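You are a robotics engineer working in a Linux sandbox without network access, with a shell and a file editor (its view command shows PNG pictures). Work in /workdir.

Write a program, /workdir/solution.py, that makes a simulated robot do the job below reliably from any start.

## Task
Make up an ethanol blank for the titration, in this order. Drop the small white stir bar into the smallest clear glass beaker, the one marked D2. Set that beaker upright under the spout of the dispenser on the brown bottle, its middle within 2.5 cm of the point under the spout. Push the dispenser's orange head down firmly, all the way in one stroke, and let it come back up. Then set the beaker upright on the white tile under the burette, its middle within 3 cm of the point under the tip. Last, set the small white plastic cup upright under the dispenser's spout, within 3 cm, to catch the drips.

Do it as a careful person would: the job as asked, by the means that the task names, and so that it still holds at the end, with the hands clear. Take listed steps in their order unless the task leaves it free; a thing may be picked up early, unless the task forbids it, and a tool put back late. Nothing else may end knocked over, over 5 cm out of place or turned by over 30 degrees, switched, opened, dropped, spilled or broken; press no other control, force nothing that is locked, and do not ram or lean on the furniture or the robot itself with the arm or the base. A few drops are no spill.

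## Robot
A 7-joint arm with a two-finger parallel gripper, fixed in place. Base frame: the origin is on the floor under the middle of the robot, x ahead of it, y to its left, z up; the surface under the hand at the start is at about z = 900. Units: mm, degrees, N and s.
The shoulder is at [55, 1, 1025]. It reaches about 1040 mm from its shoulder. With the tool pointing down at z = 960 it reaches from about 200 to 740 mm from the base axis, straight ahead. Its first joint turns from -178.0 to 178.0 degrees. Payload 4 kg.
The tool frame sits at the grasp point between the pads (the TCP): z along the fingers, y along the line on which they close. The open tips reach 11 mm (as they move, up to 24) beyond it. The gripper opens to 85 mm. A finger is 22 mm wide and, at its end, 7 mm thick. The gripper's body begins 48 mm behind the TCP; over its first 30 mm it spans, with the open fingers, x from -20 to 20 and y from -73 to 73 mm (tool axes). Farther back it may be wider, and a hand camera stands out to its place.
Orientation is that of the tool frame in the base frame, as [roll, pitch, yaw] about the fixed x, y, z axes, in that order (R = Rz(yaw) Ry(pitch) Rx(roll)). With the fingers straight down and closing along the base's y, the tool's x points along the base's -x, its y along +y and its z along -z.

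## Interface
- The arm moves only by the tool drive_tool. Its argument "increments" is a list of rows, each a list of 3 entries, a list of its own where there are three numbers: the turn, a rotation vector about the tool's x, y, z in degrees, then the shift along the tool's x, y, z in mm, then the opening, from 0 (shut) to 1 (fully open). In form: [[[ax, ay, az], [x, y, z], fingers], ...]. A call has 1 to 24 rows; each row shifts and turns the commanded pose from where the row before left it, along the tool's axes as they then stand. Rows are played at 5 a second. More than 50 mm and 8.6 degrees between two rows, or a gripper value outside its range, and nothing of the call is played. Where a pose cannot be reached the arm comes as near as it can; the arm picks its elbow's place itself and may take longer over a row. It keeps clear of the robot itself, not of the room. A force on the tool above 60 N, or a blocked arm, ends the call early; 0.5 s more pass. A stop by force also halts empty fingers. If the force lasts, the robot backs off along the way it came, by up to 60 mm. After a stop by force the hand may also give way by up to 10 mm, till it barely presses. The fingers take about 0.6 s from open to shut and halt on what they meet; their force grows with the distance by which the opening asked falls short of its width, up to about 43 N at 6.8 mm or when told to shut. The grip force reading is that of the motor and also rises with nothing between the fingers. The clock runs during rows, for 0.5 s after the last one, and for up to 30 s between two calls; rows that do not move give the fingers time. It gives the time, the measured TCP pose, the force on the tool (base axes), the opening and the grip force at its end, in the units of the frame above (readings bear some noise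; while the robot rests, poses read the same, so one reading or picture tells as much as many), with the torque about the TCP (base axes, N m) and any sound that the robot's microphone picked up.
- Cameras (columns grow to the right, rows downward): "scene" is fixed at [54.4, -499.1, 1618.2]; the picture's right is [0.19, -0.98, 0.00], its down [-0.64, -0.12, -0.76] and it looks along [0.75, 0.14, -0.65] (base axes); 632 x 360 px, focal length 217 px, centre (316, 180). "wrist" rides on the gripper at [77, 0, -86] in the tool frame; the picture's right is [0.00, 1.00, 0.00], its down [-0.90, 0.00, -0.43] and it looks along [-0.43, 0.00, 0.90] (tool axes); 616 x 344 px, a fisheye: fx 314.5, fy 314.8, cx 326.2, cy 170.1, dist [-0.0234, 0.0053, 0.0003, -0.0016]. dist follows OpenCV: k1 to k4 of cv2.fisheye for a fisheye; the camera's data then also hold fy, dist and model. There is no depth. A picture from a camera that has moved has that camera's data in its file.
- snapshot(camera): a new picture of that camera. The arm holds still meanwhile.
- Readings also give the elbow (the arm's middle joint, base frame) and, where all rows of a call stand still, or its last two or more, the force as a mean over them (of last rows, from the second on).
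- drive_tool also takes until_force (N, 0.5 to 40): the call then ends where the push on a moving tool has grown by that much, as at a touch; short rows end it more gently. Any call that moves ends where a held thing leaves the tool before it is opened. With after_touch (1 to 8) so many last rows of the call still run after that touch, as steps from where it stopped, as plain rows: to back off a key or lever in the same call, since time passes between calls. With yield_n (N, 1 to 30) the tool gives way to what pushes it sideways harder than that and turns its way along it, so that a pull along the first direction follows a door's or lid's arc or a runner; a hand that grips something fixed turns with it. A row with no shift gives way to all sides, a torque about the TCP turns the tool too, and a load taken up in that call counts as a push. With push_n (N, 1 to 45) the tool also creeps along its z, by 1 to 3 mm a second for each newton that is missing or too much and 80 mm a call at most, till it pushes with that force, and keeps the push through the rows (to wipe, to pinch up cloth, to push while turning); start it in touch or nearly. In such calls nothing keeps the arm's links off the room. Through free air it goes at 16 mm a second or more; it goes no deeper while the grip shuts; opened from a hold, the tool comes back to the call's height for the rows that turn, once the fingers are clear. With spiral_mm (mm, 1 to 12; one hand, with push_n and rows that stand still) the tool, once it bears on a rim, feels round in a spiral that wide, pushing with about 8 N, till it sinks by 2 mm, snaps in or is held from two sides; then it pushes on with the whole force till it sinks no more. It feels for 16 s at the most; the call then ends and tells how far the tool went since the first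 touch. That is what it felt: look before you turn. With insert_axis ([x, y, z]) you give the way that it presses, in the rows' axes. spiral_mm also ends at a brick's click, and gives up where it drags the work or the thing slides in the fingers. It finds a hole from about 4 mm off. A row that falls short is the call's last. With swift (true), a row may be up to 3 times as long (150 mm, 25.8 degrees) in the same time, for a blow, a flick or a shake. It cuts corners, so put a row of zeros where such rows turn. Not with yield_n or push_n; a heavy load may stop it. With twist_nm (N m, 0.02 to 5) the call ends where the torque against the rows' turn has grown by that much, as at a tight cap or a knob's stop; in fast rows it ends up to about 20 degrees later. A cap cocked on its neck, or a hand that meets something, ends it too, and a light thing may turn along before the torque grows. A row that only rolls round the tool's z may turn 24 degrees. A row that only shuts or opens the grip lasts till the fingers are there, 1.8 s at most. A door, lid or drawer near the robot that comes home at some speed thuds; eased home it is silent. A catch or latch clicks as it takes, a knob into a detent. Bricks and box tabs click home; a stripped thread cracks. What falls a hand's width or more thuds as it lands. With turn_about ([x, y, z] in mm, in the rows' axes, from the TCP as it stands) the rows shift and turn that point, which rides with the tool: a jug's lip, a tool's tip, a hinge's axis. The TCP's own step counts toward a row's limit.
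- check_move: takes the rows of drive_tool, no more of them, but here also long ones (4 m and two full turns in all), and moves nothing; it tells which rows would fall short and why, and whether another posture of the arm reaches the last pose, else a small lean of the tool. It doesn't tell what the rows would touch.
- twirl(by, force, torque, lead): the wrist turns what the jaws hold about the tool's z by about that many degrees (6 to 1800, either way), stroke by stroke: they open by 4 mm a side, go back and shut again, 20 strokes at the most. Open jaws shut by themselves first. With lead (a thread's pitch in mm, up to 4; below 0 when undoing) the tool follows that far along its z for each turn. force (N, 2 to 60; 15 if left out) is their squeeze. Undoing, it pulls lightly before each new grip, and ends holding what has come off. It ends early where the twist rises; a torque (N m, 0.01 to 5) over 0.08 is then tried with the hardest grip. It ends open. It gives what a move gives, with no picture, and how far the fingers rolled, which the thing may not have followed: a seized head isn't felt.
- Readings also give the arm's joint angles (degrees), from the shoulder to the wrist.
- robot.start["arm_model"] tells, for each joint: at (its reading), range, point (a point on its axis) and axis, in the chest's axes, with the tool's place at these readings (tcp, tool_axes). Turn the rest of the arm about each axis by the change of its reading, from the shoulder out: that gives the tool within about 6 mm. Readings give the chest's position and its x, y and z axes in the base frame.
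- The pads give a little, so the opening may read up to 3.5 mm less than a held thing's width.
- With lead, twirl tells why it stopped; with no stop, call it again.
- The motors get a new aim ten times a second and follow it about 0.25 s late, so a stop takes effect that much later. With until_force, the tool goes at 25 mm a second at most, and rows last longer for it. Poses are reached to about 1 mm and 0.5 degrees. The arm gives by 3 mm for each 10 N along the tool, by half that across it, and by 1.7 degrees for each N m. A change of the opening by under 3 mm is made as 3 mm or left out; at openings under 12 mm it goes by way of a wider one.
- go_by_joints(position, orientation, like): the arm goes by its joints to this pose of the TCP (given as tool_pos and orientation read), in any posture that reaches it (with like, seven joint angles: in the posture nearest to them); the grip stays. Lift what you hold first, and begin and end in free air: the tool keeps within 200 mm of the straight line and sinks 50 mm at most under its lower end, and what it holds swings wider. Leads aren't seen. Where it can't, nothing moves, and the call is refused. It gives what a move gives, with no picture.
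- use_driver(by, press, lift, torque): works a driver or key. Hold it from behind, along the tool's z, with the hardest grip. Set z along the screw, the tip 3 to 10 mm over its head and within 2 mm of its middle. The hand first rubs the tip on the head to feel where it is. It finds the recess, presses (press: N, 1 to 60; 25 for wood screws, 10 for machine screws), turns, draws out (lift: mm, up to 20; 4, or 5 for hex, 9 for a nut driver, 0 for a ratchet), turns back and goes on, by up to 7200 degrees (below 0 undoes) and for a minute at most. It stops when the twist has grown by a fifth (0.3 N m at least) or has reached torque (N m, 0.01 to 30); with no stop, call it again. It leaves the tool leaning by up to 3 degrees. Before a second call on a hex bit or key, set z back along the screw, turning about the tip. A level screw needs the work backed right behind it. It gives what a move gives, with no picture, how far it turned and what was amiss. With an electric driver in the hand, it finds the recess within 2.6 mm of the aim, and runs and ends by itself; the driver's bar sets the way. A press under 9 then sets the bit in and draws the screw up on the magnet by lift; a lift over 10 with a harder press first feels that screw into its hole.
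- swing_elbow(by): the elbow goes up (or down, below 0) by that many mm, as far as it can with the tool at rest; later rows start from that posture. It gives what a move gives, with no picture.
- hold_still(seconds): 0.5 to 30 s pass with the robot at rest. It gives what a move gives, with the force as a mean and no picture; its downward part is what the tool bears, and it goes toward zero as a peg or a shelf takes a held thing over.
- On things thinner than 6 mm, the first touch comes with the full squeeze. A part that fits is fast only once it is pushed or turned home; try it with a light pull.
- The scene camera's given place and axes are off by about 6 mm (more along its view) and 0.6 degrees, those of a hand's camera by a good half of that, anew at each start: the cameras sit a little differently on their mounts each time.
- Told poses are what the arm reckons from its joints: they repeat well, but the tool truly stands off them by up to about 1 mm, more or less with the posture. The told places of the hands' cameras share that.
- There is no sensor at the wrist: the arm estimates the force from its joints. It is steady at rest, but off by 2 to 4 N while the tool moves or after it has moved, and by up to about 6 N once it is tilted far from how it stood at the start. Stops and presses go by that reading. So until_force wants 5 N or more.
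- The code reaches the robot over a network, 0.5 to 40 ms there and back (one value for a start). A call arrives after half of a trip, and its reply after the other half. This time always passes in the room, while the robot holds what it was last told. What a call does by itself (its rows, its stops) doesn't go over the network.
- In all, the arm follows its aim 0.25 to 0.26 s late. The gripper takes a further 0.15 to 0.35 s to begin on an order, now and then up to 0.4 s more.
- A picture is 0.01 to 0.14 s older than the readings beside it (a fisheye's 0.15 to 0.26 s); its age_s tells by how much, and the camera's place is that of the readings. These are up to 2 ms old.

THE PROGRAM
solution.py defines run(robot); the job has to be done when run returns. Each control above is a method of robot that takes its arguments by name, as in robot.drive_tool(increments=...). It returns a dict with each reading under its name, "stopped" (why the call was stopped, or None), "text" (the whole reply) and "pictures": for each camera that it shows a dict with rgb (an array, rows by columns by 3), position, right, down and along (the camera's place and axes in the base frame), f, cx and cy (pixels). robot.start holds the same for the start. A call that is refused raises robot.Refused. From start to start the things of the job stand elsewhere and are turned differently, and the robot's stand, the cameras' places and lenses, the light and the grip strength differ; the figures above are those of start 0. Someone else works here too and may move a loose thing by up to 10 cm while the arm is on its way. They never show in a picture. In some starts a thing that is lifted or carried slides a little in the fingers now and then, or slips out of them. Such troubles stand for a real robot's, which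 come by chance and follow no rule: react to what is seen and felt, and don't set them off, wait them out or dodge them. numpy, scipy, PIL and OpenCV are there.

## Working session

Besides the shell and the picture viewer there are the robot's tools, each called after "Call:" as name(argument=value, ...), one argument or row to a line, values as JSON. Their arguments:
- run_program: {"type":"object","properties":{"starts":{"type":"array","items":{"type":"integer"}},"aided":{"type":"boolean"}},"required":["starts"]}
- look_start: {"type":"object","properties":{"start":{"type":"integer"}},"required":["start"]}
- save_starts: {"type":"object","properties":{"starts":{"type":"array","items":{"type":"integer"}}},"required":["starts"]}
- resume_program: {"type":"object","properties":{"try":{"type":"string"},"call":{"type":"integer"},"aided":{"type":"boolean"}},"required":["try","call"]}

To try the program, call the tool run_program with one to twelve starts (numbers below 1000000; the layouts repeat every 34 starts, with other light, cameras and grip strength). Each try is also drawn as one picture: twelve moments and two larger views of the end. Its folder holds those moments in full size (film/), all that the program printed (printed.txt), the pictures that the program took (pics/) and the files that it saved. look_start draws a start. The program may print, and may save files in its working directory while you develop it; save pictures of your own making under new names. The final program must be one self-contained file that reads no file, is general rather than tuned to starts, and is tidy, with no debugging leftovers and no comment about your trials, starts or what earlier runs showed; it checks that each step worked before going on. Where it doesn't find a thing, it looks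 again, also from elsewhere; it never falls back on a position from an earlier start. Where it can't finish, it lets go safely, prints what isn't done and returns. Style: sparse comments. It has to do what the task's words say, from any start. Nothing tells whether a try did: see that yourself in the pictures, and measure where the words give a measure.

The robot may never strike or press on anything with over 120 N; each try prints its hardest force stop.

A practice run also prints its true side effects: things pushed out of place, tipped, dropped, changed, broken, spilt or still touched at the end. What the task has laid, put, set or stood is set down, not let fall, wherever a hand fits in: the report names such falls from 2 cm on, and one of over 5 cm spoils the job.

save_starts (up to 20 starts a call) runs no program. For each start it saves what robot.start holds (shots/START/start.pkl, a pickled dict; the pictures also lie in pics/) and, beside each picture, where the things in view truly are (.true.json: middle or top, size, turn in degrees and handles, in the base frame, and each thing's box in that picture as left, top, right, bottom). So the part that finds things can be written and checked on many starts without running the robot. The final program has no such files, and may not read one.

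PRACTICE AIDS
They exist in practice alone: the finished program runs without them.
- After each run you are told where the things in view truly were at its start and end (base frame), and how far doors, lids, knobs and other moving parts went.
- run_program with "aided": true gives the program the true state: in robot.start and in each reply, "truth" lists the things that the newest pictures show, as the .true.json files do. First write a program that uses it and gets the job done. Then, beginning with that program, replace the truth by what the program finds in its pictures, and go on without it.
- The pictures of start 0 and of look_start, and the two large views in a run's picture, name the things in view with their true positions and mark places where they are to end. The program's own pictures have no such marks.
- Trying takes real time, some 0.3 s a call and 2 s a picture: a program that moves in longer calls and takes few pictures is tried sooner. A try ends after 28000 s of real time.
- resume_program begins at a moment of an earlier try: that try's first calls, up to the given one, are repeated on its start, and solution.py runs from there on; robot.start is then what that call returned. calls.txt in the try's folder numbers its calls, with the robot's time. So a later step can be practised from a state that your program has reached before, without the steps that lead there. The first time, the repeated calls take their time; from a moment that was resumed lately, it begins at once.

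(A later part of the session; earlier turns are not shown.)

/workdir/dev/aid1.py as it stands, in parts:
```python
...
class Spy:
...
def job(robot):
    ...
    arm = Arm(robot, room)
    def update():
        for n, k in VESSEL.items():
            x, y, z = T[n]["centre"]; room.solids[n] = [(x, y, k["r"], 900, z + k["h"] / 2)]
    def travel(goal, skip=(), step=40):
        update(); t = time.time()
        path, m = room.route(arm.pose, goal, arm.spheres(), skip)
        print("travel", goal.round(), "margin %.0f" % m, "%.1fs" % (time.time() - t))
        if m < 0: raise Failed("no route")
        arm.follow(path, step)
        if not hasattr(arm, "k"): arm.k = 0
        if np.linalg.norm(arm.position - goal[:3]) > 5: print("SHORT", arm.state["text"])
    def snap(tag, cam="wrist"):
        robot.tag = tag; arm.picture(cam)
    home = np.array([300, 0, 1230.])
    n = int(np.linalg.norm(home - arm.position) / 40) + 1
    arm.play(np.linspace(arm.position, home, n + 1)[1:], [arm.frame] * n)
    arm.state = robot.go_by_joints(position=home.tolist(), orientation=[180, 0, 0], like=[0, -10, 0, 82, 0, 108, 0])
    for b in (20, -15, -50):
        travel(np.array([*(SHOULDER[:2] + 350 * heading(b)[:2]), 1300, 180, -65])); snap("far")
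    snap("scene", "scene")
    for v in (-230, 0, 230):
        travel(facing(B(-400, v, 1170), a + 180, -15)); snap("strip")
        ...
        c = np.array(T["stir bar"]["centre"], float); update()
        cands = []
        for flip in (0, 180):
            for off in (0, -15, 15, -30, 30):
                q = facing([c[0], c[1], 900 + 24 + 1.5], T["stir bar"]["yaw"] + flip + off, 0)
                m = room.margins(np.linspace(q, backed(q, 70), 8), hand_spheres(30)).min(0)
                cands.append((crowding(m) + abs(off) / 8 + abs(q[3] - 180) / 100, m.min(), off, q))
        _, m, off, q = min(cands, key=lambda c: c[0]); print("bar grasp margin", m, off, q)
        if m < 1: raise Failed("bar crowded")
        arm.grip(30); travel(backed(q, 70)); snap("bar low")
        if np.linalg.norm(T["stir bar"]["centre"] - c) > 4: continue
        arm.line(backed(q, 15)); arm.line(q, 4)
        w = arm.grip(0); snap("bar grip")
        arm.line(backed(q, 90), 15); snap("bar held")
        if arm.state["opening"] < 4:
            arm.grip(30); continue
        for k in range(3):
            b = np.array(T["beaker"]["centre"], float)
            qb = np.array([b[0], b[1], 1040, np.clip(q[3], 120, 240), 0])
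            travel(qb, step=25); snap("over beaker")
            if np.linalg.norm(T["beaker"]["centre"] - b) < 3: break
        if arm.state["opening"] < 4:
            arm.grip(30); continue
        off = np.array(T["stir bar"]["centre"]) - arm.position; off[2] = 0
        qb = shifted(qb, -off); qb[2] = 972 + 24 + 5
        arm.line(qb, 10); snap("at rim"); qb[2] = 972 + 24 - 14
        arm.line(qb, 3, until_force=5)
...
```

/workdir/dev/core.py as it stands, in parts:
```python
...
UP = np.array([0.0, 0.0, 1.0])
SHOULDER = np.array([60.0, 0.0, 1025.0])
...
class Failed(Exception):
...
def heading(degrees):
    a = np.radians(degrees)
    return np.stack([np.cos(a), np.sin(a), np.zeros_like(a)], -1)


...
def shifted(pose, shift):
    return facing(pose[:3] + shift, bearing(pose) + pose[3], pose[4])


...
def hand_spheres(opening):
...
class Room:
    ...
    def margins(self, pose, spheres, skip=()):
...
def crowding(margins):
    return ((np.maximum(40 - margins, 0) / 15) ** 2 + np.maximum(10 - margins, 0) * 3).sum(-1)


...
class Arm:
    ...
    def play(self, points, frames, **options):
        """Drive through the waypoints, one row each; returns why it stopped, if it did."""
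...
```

Call:
run_program(
  starts=[1,3,4,7,11,12,21,25],
  aided=true,
)

```text
start 1: the program ran to its end; ended at 146 s after 98 calls; force stops 0; side effects: none; picture: runs/009_start1/film.png
truly, at the start (base frame, mm): stir bar middle [295.0, 327.0, 905.0], turned -24.0 degrees; beaker middle [297.0, 429.0, 936.0], turned 79.0 degrees; dispenser filling spot top [495.0, 220.0, 900.0], turned -90.0 degrees; dispenser piston middle [630.0, 220.0, 1207.0], slid to -0.0 (shut 0.0, open 25.0); burette tile top [520.0, -70.0, 912.0], turned -90.0 degrees; sample cup middle [323.0, 109.0, 923.0], turned 55.0 degrees; conical flask middle [260.0, 0.0, 970.0], turned -90.0 degrees; bottle-top dispenser middle [594.0, 220.0, 1030.0], turned -90.0 degrees; spray bottle middle [710.0, -260.0, 1035.0], turned -180.0 degrees
truly, at the end (base frame, mm): stir bar middle [516.0, -70.0, 921.0], turned -62.0 degrees; beaker middle [520.0, -71.0, 948.0], turned 8.0 degrees; dispenser filling spot top [495.0, 220.0, 900.0], turned -90.0 degrees; dispenser piston middle [630.0, 220.0, 1207.0], slid to -0.0 (shut 0.0, open 25.0); burette tile top [520.0, -70.0, 912.0], turned -90.0 degrees; sample cup middle [495.0, 219.0, 923.0], turned 72.0 degrees; measuring cylinder middle [411.0, 440.0, 1000.0], turned -90.0 degrees; bottle cap middle [530.0, 420.0, 1021.0], turned -90.0 degrees; bottle-top dispenser middle [594.0, 220.0, 1030.0], turned -90.0 degrees; conical flask middle [260.0, 0.0, 970.0], turned -90.0 degrees; media bottle middle [530.0, 420.0, 965.0], turned -90.0 degrees; burette stopcock middle [493.0, -70.0, 1137.0], turned to -0.0 degrees (shut 0.0, open 90.0); bottle cap middle [510.0, 560.0, 1059.0], turned -90.0 degrees; bottle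 cap middle [680.0, 420.0, 1021.0], turned -90.0 degrees; media bottle middle [510.0, 560.0, 984.0], turned -90.0 degrees; media bottle middle [680.0, 420.0, 965.0], turned -90.0 degrees
truly, parts that move: dispenser piston slides from 0 (shut) to 25 (open) mm: -0 at the start, -0 to 25 on the way, -0 at the end; burette stopcock turns from 0 (shut) to 90 (open) degrees: -0 at the start, -0 to -0 on the way, -0 at the end; spray bottle trigger turns from 0 (shut) to 20 (open) degrees: -0 at the start, -0 to -0 on the way, -0 at the end

start 3: the program ran to its end; ended at 140 s after 98 calls; force stops 0; side effects: none; picture: runs/009_start3/film.png
truly, at the start (base frame, mm): stir bar middle [638.0, 178.0, 905.0], turned 22.0 degrees; beaker middle [395.0, -11.0, 936.0], turned -160.0 degrees; dispenser filling spot top [576.0, -194.0, 900.0], turned -135.0 degrees; dispenser piston middle [672.0, -290.0, 1207.0], slid to -0.0 (shut 0.0, open 25.0); burette tile top [389.0, -417.0, 912.0], turned -135.0 degrees; sample cup middle [328.0, -129.0, 923.0], turned 172.0 degrees; measuring cylinder middle [665.0, 28.0, 1000.0], turned -135.0 degrees; bottle cap middle [742.0, -78.0, 1021.0], turned -135.0 degrees; bottle cap middle [827.0, 35.0, 1059.0], turned -135.0 degrees; media bottle middle [742.0, -78.0, 965.0], turned -135.0 degrees; media bottle middle [827.0, 35.0, 984.0], turned -135.0 degrees; conical flask middle [255.0, -184.0, 970.0], turned -135.0 degrees
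truly, at the end (base frame, mm): stir bar middle [396.0, -412.0, 921.0], turned -50.0 degrees; beaker middle [390.0, -417.0, 948.0], turned 150.0 degrees; dispenser filling spot top [576.0, -194.0, 900.0], turned -135.0 degrees; dispenser piston middle [672.0, -290.0, 1207.0], slid to -0.0 (shut 0.0, open 25.0); burette tile top [389.0, -417.0, 912.0], turned -135.0 degrees; sample cup middle [576.0, -195.0, 923.0], turned -153.0 degrees; measuring cylinder middle [665.0, 28.0, 1000.0], turned -135.0 degrees; bottle cap middle [742.0, -78.0, 1021.0], turned -135.0 degrees; bottle-top dispenser middle [646.0, -265.0, 1030.0], turned -135.0 degrees; conical flask middle [255.0, -184.0, 970.0], turned -135.0 degrees; media bottle middle [742.0, -78.0, 965.0], turned -135.0 degrees; burette stopcock middle [370.0, -398.0, 1137.0], turned to -0.0 degrees (shut 0.0, open 90.0); bottle cap middle [827.0, 35.0, 1059.0], turned -135.0 degrees; bottle cap middle [849.0, -184.0, 1021.0], turned -135.0 degrees; media bottle middle [827.0, 35.0, 984.0], turned -135.0 degrees; media bottle middle [849.0, -184.0, 965.0], turned -135.0 degrees
truly, parts that move: dispenser piston slides from 0 (shut) to 25 (open) mm: -0 at the start, -0 to 25 on the way, -0 at the end; burette stopcock turns from 0 (shut) to 90 (open) degrees: -0 at the start, -0 to -0 on the way, -0 at the end; fume hood light switch turns from 0 (shut) to 90 (open) degrees: -0 at the start, -0 to -0 on the way, -0 at the end; fume hood fan switch turns from 0 (shut) to 90 (open) degrees: -0 at the start, -0 to -0 on the way, -0 at the end; titration top drawer slides from 0 (shut) to 380 (open) mm: 0 at the start, 0 to 0 on the way, 0 at the end; spray bottle trigger turns from 0 (shut) to 20 (open) degrees: -0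 at the start, -0 to -0 on the way, -0 at the end

start 4: the program ran to its end; ended at 22 s after 17 calls; force stops 0; side effects: none; picture: runs/009_start4/film.png
truly, at the start (base frame, mm): stir bar middle [482.0, -92.0, 905.0], turned -36.0 degrees; beaker middle [443.0, -147.0, 936.0], turned -162.0 degrees; dispenser filling spot top [541.0, -301.0, 900.0], turned -135.0 degrees; dispenser piston middle [636.0, -396.0, 1207.0], slid to -0.0 (shut 0.0, open 25.0); burette tile top [354.0, -523.0, 912.0], turned -135.0 degrees; sample cup middle [253.0, -137.0, 923.0], turned -67.0 degrees; measuring cylinder middle [629.0, -78.0, 1000.0], turned -135.0 degrees; conical flask middle [219.0, -290.0, 970.0], turned -135.0 degrees; bottle cap middle [707.0, -184.0, 1021.0], turned -135.0 degrees; media bottle middle [707.0, -184.0, 965.0], turned -135.0 degrees; bottle cap middle [792.0, -71.0, 1059.0], turned -135.0 degrees
truly, at the end (base frame, mm): stir bar middle [482.0, -92.0, 905.0], turned -36.0 degrees; beaker middle [443.0, -147.0, 936.0], turned -162.0 degrees; dispenser filling spot top [541.0, -301.0, 900.0], turned -135.0 degrees; dispenser piston middle [636.0, -396.0, 1207.0], slid to -0.0 (shut 0.0, open 25.0); burette tile top [354.0, -523.0, 912.0], turned -135.0 degrees; sample cup middle [253.0, -137.0, 923.0], turned -67.0 degrees; measuring cylinder middle [629.0, -78.0, 1000.0], turned -135.0 degrees; bottle cap middle [707.0, -184.0, 1021.0], turned -135.0 degrees; media bottle middle [707.0, -184.0, 965.0], turned -135.0 degrees; bottle cap middle [792.0, -71.0, 1059.0], turned -135.0 degrees; media bottle middle [792.0, -71.0, 984.0], turned -135.0 degrees; bottle-top dispenser middle [611.0, -371.0, 1030.0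], turned -135.0 degrees; conical flask middle [219.0, -290.0, 970.0], turned -135.0 degrees; bottle cap middle [813.0, -290.0, 1021.0], turned -135.0 degrees; media bottle middle [813.0, -290.0, 965.0], turned -135.0 degrees; bottle cap middle [891.0, -212.0, 1021.0], turned -135.0 degrees
truly, parts that move: dispenser piston slides from 0 (shut) to 25 (open) mm: -0 at the start, -0 to -0 on the way, -0 at the end; fume hood light switch turns from 0 (shut) to 90 (open) degrees: -0 at the start, -0 to -0 on the way, -0 at the end; fume hood fan switch turns from 0 (shut) to 90 (open) degrees: -0 at the start, -0 to -0 on the way, -0 at the end; burette stopcock turns from 0 (shut) to 90 (open) degrees: -0 at the start, -0 to -0 on the way, -0 at the end

start 7: the program ran to its end; ended at 148 s after 99 calls; force stops 0; side effects: none; picture: runs/009_start7/film.png
truly, at the start (base frame, mm): stir bar middle [197.0, 473.0, 905.0], turned 1.0 degrees; beaker middle [209.0, 306.0, 936.0], turned 142.0 degrees; dispenser filling spot top [545.0, 320.0, 900.0], turned -90.0 degrees; dispenser piston middle [680.0, 320.0, 1207.0], slid to -0.0 (shut 0.0, open 25.0); burette tile top [570.0, 30.0, 912.0], turned -90.0 degrees; sample cup middle [280.0, 189.0, 923.0], turned 164.0 degrees; burette stopcock middle [543.0, 30.0, 1137.0], turned to -0.0 degrees (shut 0.0, open 90.0); conical flask middle [310.0, 100.0, 970.0], turned -90.0 degrees; spoon spatula middle [310.0, -300.0, 903.0], turned 170.0 degrees; bottle-top dispenser middle [644.0, 320.0, 1030.0], turned -90.0 degrees
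truly, at the end (base frame, mm): stir bar middle [577.0, 39.0, 921.0], turned -57.0 degrees; beaker middle [569.0, 33.0, 948.0], turned 85.0 degrees; dispenser filling spot top [545.0, 320.0, 900.0], turned -90.0 degrees; dispenser piston middle [680.0, 320.0, 1207.0], slid to -0.0 (shut 0.0, open 25.0); burette tile top [570.0, 30.0, 912.0], turned -90.0 degrees; sample cup middle [545.0, 320.0, 923.0], turned 175.0 degrees; measuring cylinder middle [450.0, 540.0, 1000.0], turned -90.0 degrees; bottle cap middle [580.0, 520.0, 1021.0], turned -90.0 degrees; bottle-top dispenser middle [644.0, 320.0, 1030.0], turned -90.0 degrees; conical flask middle [310.0, 100.0, 970.0], turned -90.0 degrees; media bottle middle [580.0, 520.0, 965.0], turned -90.0 degrees; burette stopcock middle [543.0, 30.0, 1137.0], turned to -0.0 degrees (shut 0.0, open 90.0); bottle cap middle [560.0, 660.0, 1059.0], turned -90.0 degrees; bottle cap middle [730.0, 520.0, 1021.0], turned -90.0 degrees; media bottle middle [560.0, 660.0, 984.0], turned -90.0 degrees; media bottle middle [730.0, 520.0, 965.0], turned -90.0 degrees
truly, parts that move: dispenser piston slides from 0 (shut) to 25 (open) mm: -0 at the start, -0 to 25 on the way, -0 at the end; burette stopcock turns from 0 (shut) to 90 (open) degrees: -0 at the start, -0 to -0 on the way, -0 at the end; spray bottle trigger turns from 0 (shut) to 20 (open) degrees: -0 at the start, -0 to -0 on the way, -0 at the end; titration top drawer slides from 0 (shut) to 380 (open) mm: 0 at the start, 0 to 0 on the way, 0 at the end

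start 11: the program ran to its end; ended at 147 s after 97 calls; force stops 0; side effects: none; picture: runs/009_start11/film.png
truly, at the start (base frame, mm): stir bar middle [197.0, 256.0, 905.0], turned 88.0 degrees; beaker middle [293.0, 200.0, 936.0], turned 58.0 degrees; dispenser filling spot top [495.0, 170.0, 900.0], turned -90.0 degrees; dispenser piston middle [630.0, 170.0, 1207.0], slid to -0.0 (shut 0.0, open 25.0); burette tile top [520.0, -120.0, 912.0], turned -90.0 degrees; sample cup middle [155.0, 84.0, 923.0], turned -81.0 degrees; burette stopcock middle [493.0, -120.0, 1137.0], turned to -0.0 degrees (shut 0.0, open 90.0); conical flask middle [260.0, -50.0, 970.0], turned -90.0 degrees; bottle-top dispenser middle [594.0, 170.0, 1030.0], turned -90.0 degrees; spray bottle middle [710.0, -310.0, 1035.0], turned -180.0 degrees
truly, at the end (base frame, mm): stir bar middle [522.0, -128.0, 921.0], turned 8.0 degrees; beaker middle [520.0, -121.0, 948.0], turned -1.0 degrees; dispenser filling spot top [495.0, 170.0, 900.0], turned -90.0 degrees; dispenser piston middle [630.0, 170.0, 1207.0], slid to -0.0 (shut 0.0, open 25.0); burette tile top [520.0, -120.0, 912.0], turned -90.0 degrees; sample cup middle [497.0, 169.0, 923.0], turned -21.0 degrees; measuring cylinder middle [400.0, 390.0, 1000.0], turned -90.0 degrees; bottle cap middle [530.0, 370.0, 1021.0], turned -90.0 degrees; bottle-top dispenser middle [594.0, 170.0, 1030.0], turned -90.0 degrees; conical flask middle [260.0, -50.0, 970.0], turned -90.0 degrees; media bottle middle [530.0, 370.0, 965.0], turned -90.0 degrees; burette stopcock middle [493.0, -120.0, 1137.0], turned to -0.0 degrees (shut 0.0, open 90.0); bottle cap middle [510.0, 510.0, 1059.0], turned -90.0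 degrees; bottle cap middle [680.0, 370.0, 1021.0], turned -90.0 degrees; media bottle middle [510.0, 510.0, 984.0], turned -90.0 degrees; media bottle middle [680.0, 370.0, 965.0], turned -90.0 degrees
truly, parts that move: dispenser piston slides from 0 (shut) to 25 (open) mm: -0 at the start, -0 to 25 on the way, -0 at the end; burette stopcock turns from 0 (shut) to 90 (open) degrees: -0 at the start, -0 to -0 on the way, -0 at the end; spray bottle trigger turns from 0 (shut) to 20 (open) degrees: -0 at the start, -0 to -0 on the way, -0 at the end; titration second drawer slides from 0 (shut) to 380 (open) mm: 0 at the start, 0 to 0 on the way, 0 at the end

start 12: the program ran to its end; ended at 140 s after 100 calls; force stops 0; side effects: none; picture: runs/009_start12/film.png
truly, at the start (base frame, mm): stir bar middle [532.0, 120.0, 905.0], turned -144.0 degrees; beaker middle [514.0, -67.0, 936.0], turned -100.0 degrees; dispenser filling spot top [541.0, -301.0, 900.0], turned -135.0 degrees; dispenser piston middle [636.0, -396.0, 1207.0], slid to -0.0 (shut 0.0, open 25.0); burette tile top [354.0, -523.0, 912.0], turned -135.0 degrees; sample cup middle [162.0, -388.0, 923.0], turned -30.0 degrees; measuring cylinder middle [629.0, -78.0, 1000.0], turned -135.0 degrees; conical flask middle [219.0, -290.0, 970.0], turned -135.0 degrees; bottle cap middle [707.0, -184.0, 1021.0], turned -135.0 degrees; media bottle middle [707.0, -184.0, 965.0], turned -135.0 degrees; bottle cap middle [792.0, -71.0, 1059.0], turned -135.0 degrees
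truly, at the end (base frame, mm): stir bar middle [348.0, -531.0, 921.0], turned 142.0 degrees; beaker middle [354.0, -523.0, 948.0], turned -150.0 degrees; dispenser filling spot top [541.0, -301.0, 900.0], turned -135.0 degrees; dispenser piston middle [636.0, -396.0, 1207.0], slid to -0.0 (shut 0.0, open 25.0); burette tile top [354.0, -523.0, 912.0], turned -135.0 degrees; sample cup middle [541.0, -299.0, 923.0], turned -78.0 degrees; measuring cylinder middle [629.0, -78.0, 1000.0], turned -135.0 degrees; bottle cap middle [707.0, -184.0, 1021.0], turned -135.0 degrees; bottle-top dispenser middle [611.0, -371.0, 1030.0], turned -135.0 degrees; conical flask middle [219.0, -290.0, 970.0], turned -135.0 degrees; media bottle middle [707.0, -184.0, 965.0], turned -135.0 degrees; burette stopcock middle [335.0, -504.0, 1137.0], turned to -0.0 degrees (shut 0.0, open 90.0); bottle cap middle [792.0, -71.0, 1059.0], turned -135.0 degrees; bottle cap middle [813.0, -290.0, 1021.0], turned -135.0 degrees; media bottle middle [792.0, -71.0, 984.0], turned -135.0 degrees; media bottle middle [813.0, -290.0, 965.0], turned -135.0 degrees
truly, parts that move: dispenser piston slides from 0 (shut) to 25 (open) mm: -0 at the start, -0 to 25 on the way, -0 at the end; fume hood light switch turns from 0 (shut) to 90 (open) degrees: -0 at the start, -0 to -0 on the way, -0 at the end; fume hood fan switch turns from 0 (shut) to 90 (open) degrees: -0 at the start, -0 to -0 on the way, -0 at the end; burette stopcock turns from 0 (shut) to 90 (open) degrees: -0 at the start, -0 to -0 on the way, -0 at the end; titration top drawer slides from 0 (shut) to 380 (open) mm: 0 at the start, 0 to 0 on the way, 0 at the end; titration second drawer slides from 0 (shut) to 380 (open) mm: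 0 at the start, 0 to 0 on the way, 0 at the end; spray bottle trigger turns from 0 (shut) to 20 (open) degrees: -0 at the start, -0 to -0 on the way, -0 at the end

start 21: the program crashed; ended at 1 s after 2 calls; force stops 0; side effects: none; picture: runs/009_start21/film.png
truly, at the start (base frame, mm): stir bar middle [369.0, 327.0, 905.0], turned -20.0 degrees; beaker middle [259.0, 219.0, 936.0], turned -64.0 degrees; dispenser filling spot top [545.0, 220.0, 900.0], turned -90.0 degrees; dispenser piston middle [680.0, 220.0, 1207.0], slid to -0.0 (shut 0.0, open 25.0); burette tile top [570.0, -70.0, 912.0], turned -90.0 degrees; sample cup middle [215.0, 40.0, 923.0], turned 55.0 degrees; burette stopcock middle [543.0, -70.0, 1137.0], turned to -0.0 degrees (shut 0.0, open 90.0); conical flask middle [310.0, 0.0, 970.0], turned -90.0 degrees; bottle-top dispenser middle [644.0, 220.0, 1030.0], turned -90.0 degrees; spoon spatula middle [310.0, -400.0, 903.0], turned 170.0 degrees
truly, at the end (base frame, mm): stir bar middle [369.0, 327.0, 905.0], turned -20.0 degrees; beaker middle [259.0, 219.0, 936.0], turned -64.0 degrees; dispenser filling spot top [545.0, 220.0, 900.0], turned -90.0 degrees; dispenser piston middle [680.0, 220.0, 1207.0], slid to -0.0 (shut 0.0, open 25.0); burette tile top [570.0, -70.0, 912.0], turned -90.0 degrees; sample cup middle [215.0, 40.0, 923.0], turned 55.0 degrees; burette stopcock middle [543.0, -70.0, 1137.0], turned to -0.0 degrees (shut 0.0, open 90.0); conical flask middle [310.0, 0.0, 970.0], turned -90.0 degrees
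truly, parts that move: dispenser piston slides from 0 (shut) to 25 (open) mm: -0 at the start, -0 to -0 on the way, -0 at the end; burette stopcock turns from 0 (shut) to 90 (open) degrees: -0 at the start, -0 to -0 on the way, -0 at the end
Traceback (most recent call last):
  File "solution.py", line 261, in run
    job(robot)
    ~~~^^^^^^^
  File "solution.py", line 295, in job
    arm.state = robot.go_by_joints(position=home.tolist(), orientation=[180, 0, 0], like=[0, -10, 0, 82, 0, 108, 0])
                ~~~~~~~~~~~~~~~~~~^^^^^^^^^^^^^^^^^^^^^^^^^^^^^^^^^^^^^^^^^^^^^^^^^^^^^^^^^^^^^^^^^^^^^^^^^^^^^^^^^^
  File "solution.py", line 246, in call
    r = getattr(s.robot, name)(**k); s.n += 1
Refused: it found no way there; nothing moved

start 25: the program ran to its end; ended at 144 s after 97 calls; force stops 0; side effects: none; picture: runs/009_start25/film.png
truly, at the start (base frame, mm): stir bar middle [605.0, 163.0, 905.0], turned -10.0 degrees; beaker middle [401.0, -186.0, 936.0], turned -92.0 degrees; dispenser filling spot top [541.0, -301.0, 900.0], turned -135.0 degrees; dispenser piston middle [636.0, -396.0, 1207.0], slid to -0.0 (shut 0.0, open 25.0); burette tile top [354.0, -523.0, 912.0], turned -135.0 degrees; sample cup middle [387.0, 8.0, 923.0], turned -88.0 degrees; measuring cylinder middle [629.0, -78.0, 1000.0], turned -135.0 degrees; conical flask middle [219.0, -290.0, 970.0], turned -135.0 degrees; bottle cap middle [707.0, -184.0, 1021.0], turned -135.0 degrees; media bottle middle [707.0, -184.0, 965.0], turned -135.0 degrees; bottle cap middle [792.0, -71.0, 1059.0], turned -135.0 degrees
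truly, at the end (base frame, mm): stir bar middle [362.0, -516.0, 921.0], turned -55.0 degrees; beaker middle [353.0, -522.0, 948.0], turned -93.0 degrees; dispenser filling spot top [541.0, -301.0, 900.0], turned -135.0 degrees; dispenser piston middle [636.0, -396.0, 1207.0], slid to -0.0 (shut 0.0, open 25.0); burette tile top [354.0, -523.0, 912.0], turned -135.0 degrees; sample cup middle [540.0, -302.0, 923.0], turned -123.0 degrees; measuring cylinder middle [629.0, -78.0, 1000.0], turned -135.0 degrees; bottle cap middle [707.0, -184.0, 1021.0], turned -135.0 degrees; bottle-top dispenser middle [611.0, -371.0, 1030.0], turned -135.0 degrees; conical flask middle [219.0, -290.0, 970.0], turned -135.0 degrees; media bottle middle [707.0, -184.0, 965.0], turned -135.0 degrees; burette stopcock middle [335.0, -504.0, 1137.0], turned to -0.0 degrees (shut 0.0, open 90.0); bottle cap middle [792.0, -71.0, 1059.0], turned -135.0 degrees; bottle cap middle [813.0, -290.0, 1021.0], turned -135.0 degrees; media bottle middle [792.0, -71.0, 984.0], turned -135.0 degrees; media bottle middle [813.0, -290.0, 965.0], turned -135.0 degrees
truly, parts that move: dispenser piston slides from 0 (shut) to 25 (open) mm: -0 at the start, -0 to 25 on the way, -0 at the end; fume hood light switch turns from 0 (shut) to 90 (open) degrees: -0 at the start, -0 to -0 on the way, -0 at the end; fume hood fan switch turns from 0 (shut) to 90 (open) degrees: -0 at the start, -0 to -0 on the way, -0 at the end; burette stopcock turns from 0 (shut) to 90 (open) degrees: -0 at the start, -0 to -0 on the way, -0 at the end; spray bottle trigger turns from 0 (shut) to 20 (open) degrees: -0 at the start, -0 to -0 on the way, -0 at the end; titration top drawer slides from 0 (shut) to 380 (open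) mm: 0 at the start, 0 to 0 on the way, 0 at the end; titration second drawer slides from 0 (shut) to 380 (open) mm: 0 at the start, 0 to 0 on the way, 0 at the end
```

```bash
cd /workdir; for s in 1 3 4 7 11 12 25; do echo "== $s"; grep -E "FAILED|SHORT|LOST|MOVE|stroke|grasp margin|carry margin" runs/009_start$s/log.txt | cut -c1-100 | tr '\n' ';'; echo; done; cat > dev/moves.py <<'E'
import sys,re,numpy as np
for f in sys.argv[1:]:
    last={};cur='';prev=''
    for l in open(f):
        if l.startswith('  #'): prev,cur=cur,l
        m=re.match(r'\s+~ (.*?) \[(.*?)\] tilt (\S+) yaw (\S+) rel \[(.*?)\]',l)
        if m:
            n=m[1];p=np.array(eval(m[2]));rel=np.array(m[5].split(),float)
            op=float(re.search(r'open (\S+)',cur)[1]); gf=float(re.search(r'open \S+ (\S+)',cur)[1])
            held=gf>10 and op>3
            if not held and (n not in last or np.linalg.norm(p-last[n][0])>8) and np.linalg.norm(rel)>30: print(f.split('/')[1],'MOVED',n,last.get(n,[None])[0],p,'rel',rel,prev[:60],cur[:60])
            if held and n in last and last[n][2] and n!='stir bar' and (abs(rel[2]-last[n][1][2])>2 or float(m[3])>2): print(f.split('/')[1],'SLID',n,last[n][1],rel,'tilt',m[3],cur[:80])
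            if held and n=='stir bar' and op<15 and n in last and last[n][2] and abs(np.linalg.norm(rel)-np.linalg.norm(last[n][1]))>1.6: print(f.split('/')[1],'SLID',n,last[n][1],rel,cur[:80])
            last[n]=(p,rel,held)
E
python3 dev/moves.py runs/009*/log.txt | grep -v "MOVED stir bar.*909"; grep -B1 -A0 swing runs/009_start7/log.txt | cut -c1-220; grep -h "Thud\|thud\|sound" runs/009*/log.txt | cut -c1-300 | head -3; sed -n 20,24p runs/009_start1/log.txt | cut -c1-200
```

```text
== 1
bar grasp margin 21.11178970336914 0 [295.         327.         925.5        101.70308085   0.      ;MOVE beaker pick [295. 430. 947. 299.  50.] 73 put [493. 221. 947. 303.  50.] 30;carry margin 30 0.3s;stroke 47.90000000000009 25.0;MOVE beaker pick [493. 221. 947. 313.  50.] 30 put [519. -68. 959. 308.  50.] 31;carry margin 30 0.3s;MOVE sample cup pick [322. 111. 931. 277.  45.] 36 put [493. 221. 931. 293.  45.] 23;carry margin 24 0.0s;
== 3
bar grasp margin 64.87129211425781 0 [638.         178.         925.5        184.88334062   0.      ;MOVE beaker pick [394.  -9. 947. 312.  50.] 43 put [ 576. -192.  947.  315.   50.] 30;carry margin 30 0.0s;stroke 46.799999999999955 25.0;MOVE beaker pick [ 577. -192.  947.  310.   50.] 30 put [ 390. -415.  959.  307.   50.] 31;carry margin 29 0.3s;MOVE sample cup pick [ 329. -127.  931.  265.   45.] 33 put [ 576. -192.  931.  295.   45.] 23;carry margin 19 0.0s;
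== 4
bar grasp margin -3.792409896850586 -30 [482.         -92.         925.5        126.29858984   0.   ;FAILED bar crowded;
== 7
bar grasp margin 76.61393737792969 0 [197.         473.         925.5        107.15316211   0.      ;MOVE beaker pick [206. 306. 947. 305.  50.] 58 put [543. 321. 947. 306.  50.] 30;carry margin 30 0.0s;stroke 46.40000000000009 25.0;MOVE beaker pick [543. 321. 947. 296.  50.] 30 put [569.  32. 959. 296.  50.] 31;carry margin 30 0.3s;MOVE sample cup pick [279. 191. 931. 269.  45.] 36 put [543. 321. 931. 286.  45.] 23;carry margin 21 0.0s;
== 11
bar grasp margin 31.641342163085938 0 [197.         256.         925.5        206.15374103   0.     ;MOVE beaker pick [291. 200. 947. 309.  50.] 35 put [493. 171. 947. 308.  50.] 30;carry margin 30 0.0s;stroke 48.40000000000009 25.0;MOVE beaker pick [493. 169. 947. 329.  50.] 30 put [ 519. -118.  959.  324.   50.] 31;carry margin 30 0.3s;MOVE sample cup pick [155.  86. 931. 218.  45.] 38 put [493. 171. 931. 298.  45.] 23;carry margin 24 0.0s;
== 12
bar grasp margin 97.66923324612776 0 [532.        120.        925.5       201.7354877   0.       ];MOVE beaker pick [513. -66. 947. 318.  50.] 55 put [ 540. -298.  947.  317.   50.] 30;carry margin 30 0.0s;stroke 46.5 25.0;MOVE beaker pick [ 540. -299.  947.  322.   50.] 29 put [ 353. -521.  959.  326.   50.] 31;carry margin 29 0.3s;MOVE sample cup pick [ 160. -389.  931.   96.   45.] 38 put [ 538. -300.  931.   27.   45.] 23;MOVE sample cup pick [ 232. -409.  931.  107.   45.] 31 put [ 538. -300.  931.   27.   45.] 23;carry margin 24 0.0s;
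== 25
bar grasp margin 38.77190918793724 0 [605.         163.         925.5        153.34899265   0.      ;MOVE beaker pick [ 402. -184.  947.  278.   50.] 40 put [ 540. -298.  947.  307.   50.] 30;carry margin 30 0.0s;stroke 46.5 25.0;MOVE beaker pick [ 539. -297.  947.  322.   50.] 31 put [ 353. -521.  959.  326.   50.] 31;carry margin 31 0.3s;MOVE sample cup pick [386.  10. 931. 308.  45.] 50 put [ 540. -298.  931.  307.   45.] 23;carry margin 24 0.0s;
009_start1 MOVED beaker None [297. 430. 936.] rel [  0.  -0. -45.]   #31 drive_tool t=42.7 [296.7, 430.3, 981.3] open 9.6 34.8    #32 drive_tool t=43.8 [296.7, 430.3, 981.3] open 16.4 0.2 
009_start12 MOVED beaker None [514. -68. 936.] rel [  0.   1. -46.]   #31 drive_tool t=39.2 [514.0, -68.6, 982.1] open 9.6 34.0    #32 drive_tool t=40.7 [514.0, -68.9, 982.0] open 15.7 0.0 
009_start12 MOVED sample cup None [ 234. -408.  923.] rel [127.   0. -65.]   #81 drive_tool t=113.0 [162.7, -388.0, 1100.6] open 85.1 0   #82 drive_tool t=116.1 [106.7, -408.1, 987.8] open 85.1 0.
009_start7 MOVED beaker None [208. 306. 936.] rel [ -2.  -1. -47.]   #31 drive_tool t=41.2 [210.1, 306.9, 982.5] open 9.6 33.7    #32 drive_tool t=42.4 [210.1, 306.9, 982.6] open 16.3 0.0 
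  #52 drive_tool t=76.7 [415.1, 319.4, 1099.3] open 85.1 0.1 F [-1.6, -1.7, 1.3] q [36, 10, -32, 100, 48, 63, -88]  elbow [122, 37, 1439] []
  #54 swing_elbow t=77.6 [415.1, 319.4, 1099.2] open 85.1 0.1 F [-1.3, -1.6, 1.1] q [36, 10, -32, 100, 48, 63, -88]  elbow [122, 38, 1439] [('out of reach, approached as far as the arm can', 'row 1')]
--
  #78 drive_tool t=118.2 [441.0, 29.9, 1100.2] open 84.8 0.0 F [0.3, -2.7, 1.2] q [-23, -17, -22, 122, -12, 34, 7]  elbow [-59, 45, 1426] []
  #80 swing_elbow t=119.0 [440.9, 30.2, 1100.1] open 84.8 0.0 F [0.3, -2.6, 1.3] q [-23, -17, -22, 122, -11, 34, 7]  elbow [-59, 45, 1426] [('out of reach, approached as far as the arm can', 'row 1')]
--
  #97 drive_tool t=146.7 [414.4, 320.0, 1099.7] open 84.8 0.2 F [0.9, -0.8, 1.0] q [38, 10, -31, 100, 49, 63, -88]  elbow [121, 39, 1439] []
  #99 swing_elbow t=147.6 [414.4, 320.2, 1099.2] open 84.8 0.1 F [1.3, -1.0, 1.2] q [38, 10, -31, 100, 49, 63, -88]  elbow [122, 40, 1439] [('out of reach, approached as far as the arm can', 'row 1')]
  #19 drive_tool t=32.4 [294.9, 327.5, 994.9] open 30.4 0.1 F [-0.7, 0.9, -0.2] q [48, 16, -8, 97, 2, 67, -80]  elbow [142, 84, 1429] []
  #21 drive_tool t=33.5 [295.0, 327.1, 941.1] open 30.4 0.1 F [-0.9, 0.1, 1.2] q [48, 20, -7, 103, 3, 57, -81]  elbow [158, 102, 1421] []
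  #22 drive_tool t=34.8 [295.1, 327.4, 925.0] open 30.4 0.1 F [-1.1, -1.5, 0.7] q [49, 21, -7, 105, 3, 54, -81]  elbow [163, 109, 1418] []
  #23 drive_tool t=35.9 [295.1, 327.3, 925.1] open 9.6 35.0 F [-1.1, -1.3, 0.1] q [48, 21, -7, 105, 3, 54, -81]  elbow [162, 107, 1419] [('mean force', [-0.96, -1.36, 0.17])]
     ~ stir bar [295.0, 328.0, 905.0] tilt 1 yaw -24.0 rel [ -0.   1. -20.]
```

```bash
cd /workdir; head -3 runs/009_start21/log.txt | cut -c1-200; python3 - <<'E'
s=open('dev/aid1.py').read()
a=s.index('    home = np.array([300'); b=s.index('    # bar')
s=s[:a]+'''    home = np.array([340, 0, 1200.])
    n = int(np.linalg.norm(home - arm.position) / 40) + 1
    arm.play(np.linspace(arm.position, home, n + 1)[1:], [arm.frame] * n)
    arm.state = robot.swing_elbow(by=300)
    try:
        arm.state = robot.go_by_joints(position=home.tolist(), orientation=[180, 0, 0], like=[0, -3, 0, 82, 0, 102, 0])
    except robot.robot.Refused as e:
        raise Failed(str(e))
    snap("scene", "scene")
    for b in (70, 35, 0, -35, -70):
        travel(np.array([*(SHOULDER[:2] + 290 * heading(b)[:2]), 1210, 180, -33])); snap("arc")
    for b in (-50, -15, 20):
        travel(np.array([*(SHOULDER[:2] + 350 * heading(b)[:2]), 1290, 180, -68])); snap("far")
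'''+s[b:]
s=s.replace('''qb = np.array([b[0], b[1], 1040, np.clip(q[3], 120, 240), 0])''','''update()
            qb = min((np.array([b[0], b[1], 1040, sw, 0.]) for sw in range(40, 321, 10)), key=lambda p: abs(p[3] - q[3]) / 100 + crowding(room.margins(np.linspace(p, shifted(p, -58 * UP), 5), hand_spheres(16), ("beaker",)).min(0)))''')
s=s.replace('if m < 1: raise Failed("bar crowded")','if m < 1: break')
open('dev/aid1.py','w').write(s)
E
cat dev/core.py dev/aid1.py > solution.py
```

```text
  #1 drive_tool t=1.3 [299.5, -0.4, 1230.6] open 85.3 0.0 F [-0.5, -0.1, 0.8] q [86, 26, 136, 81, -20, 117, -136]  elbow [91, 190, 1399] []
```

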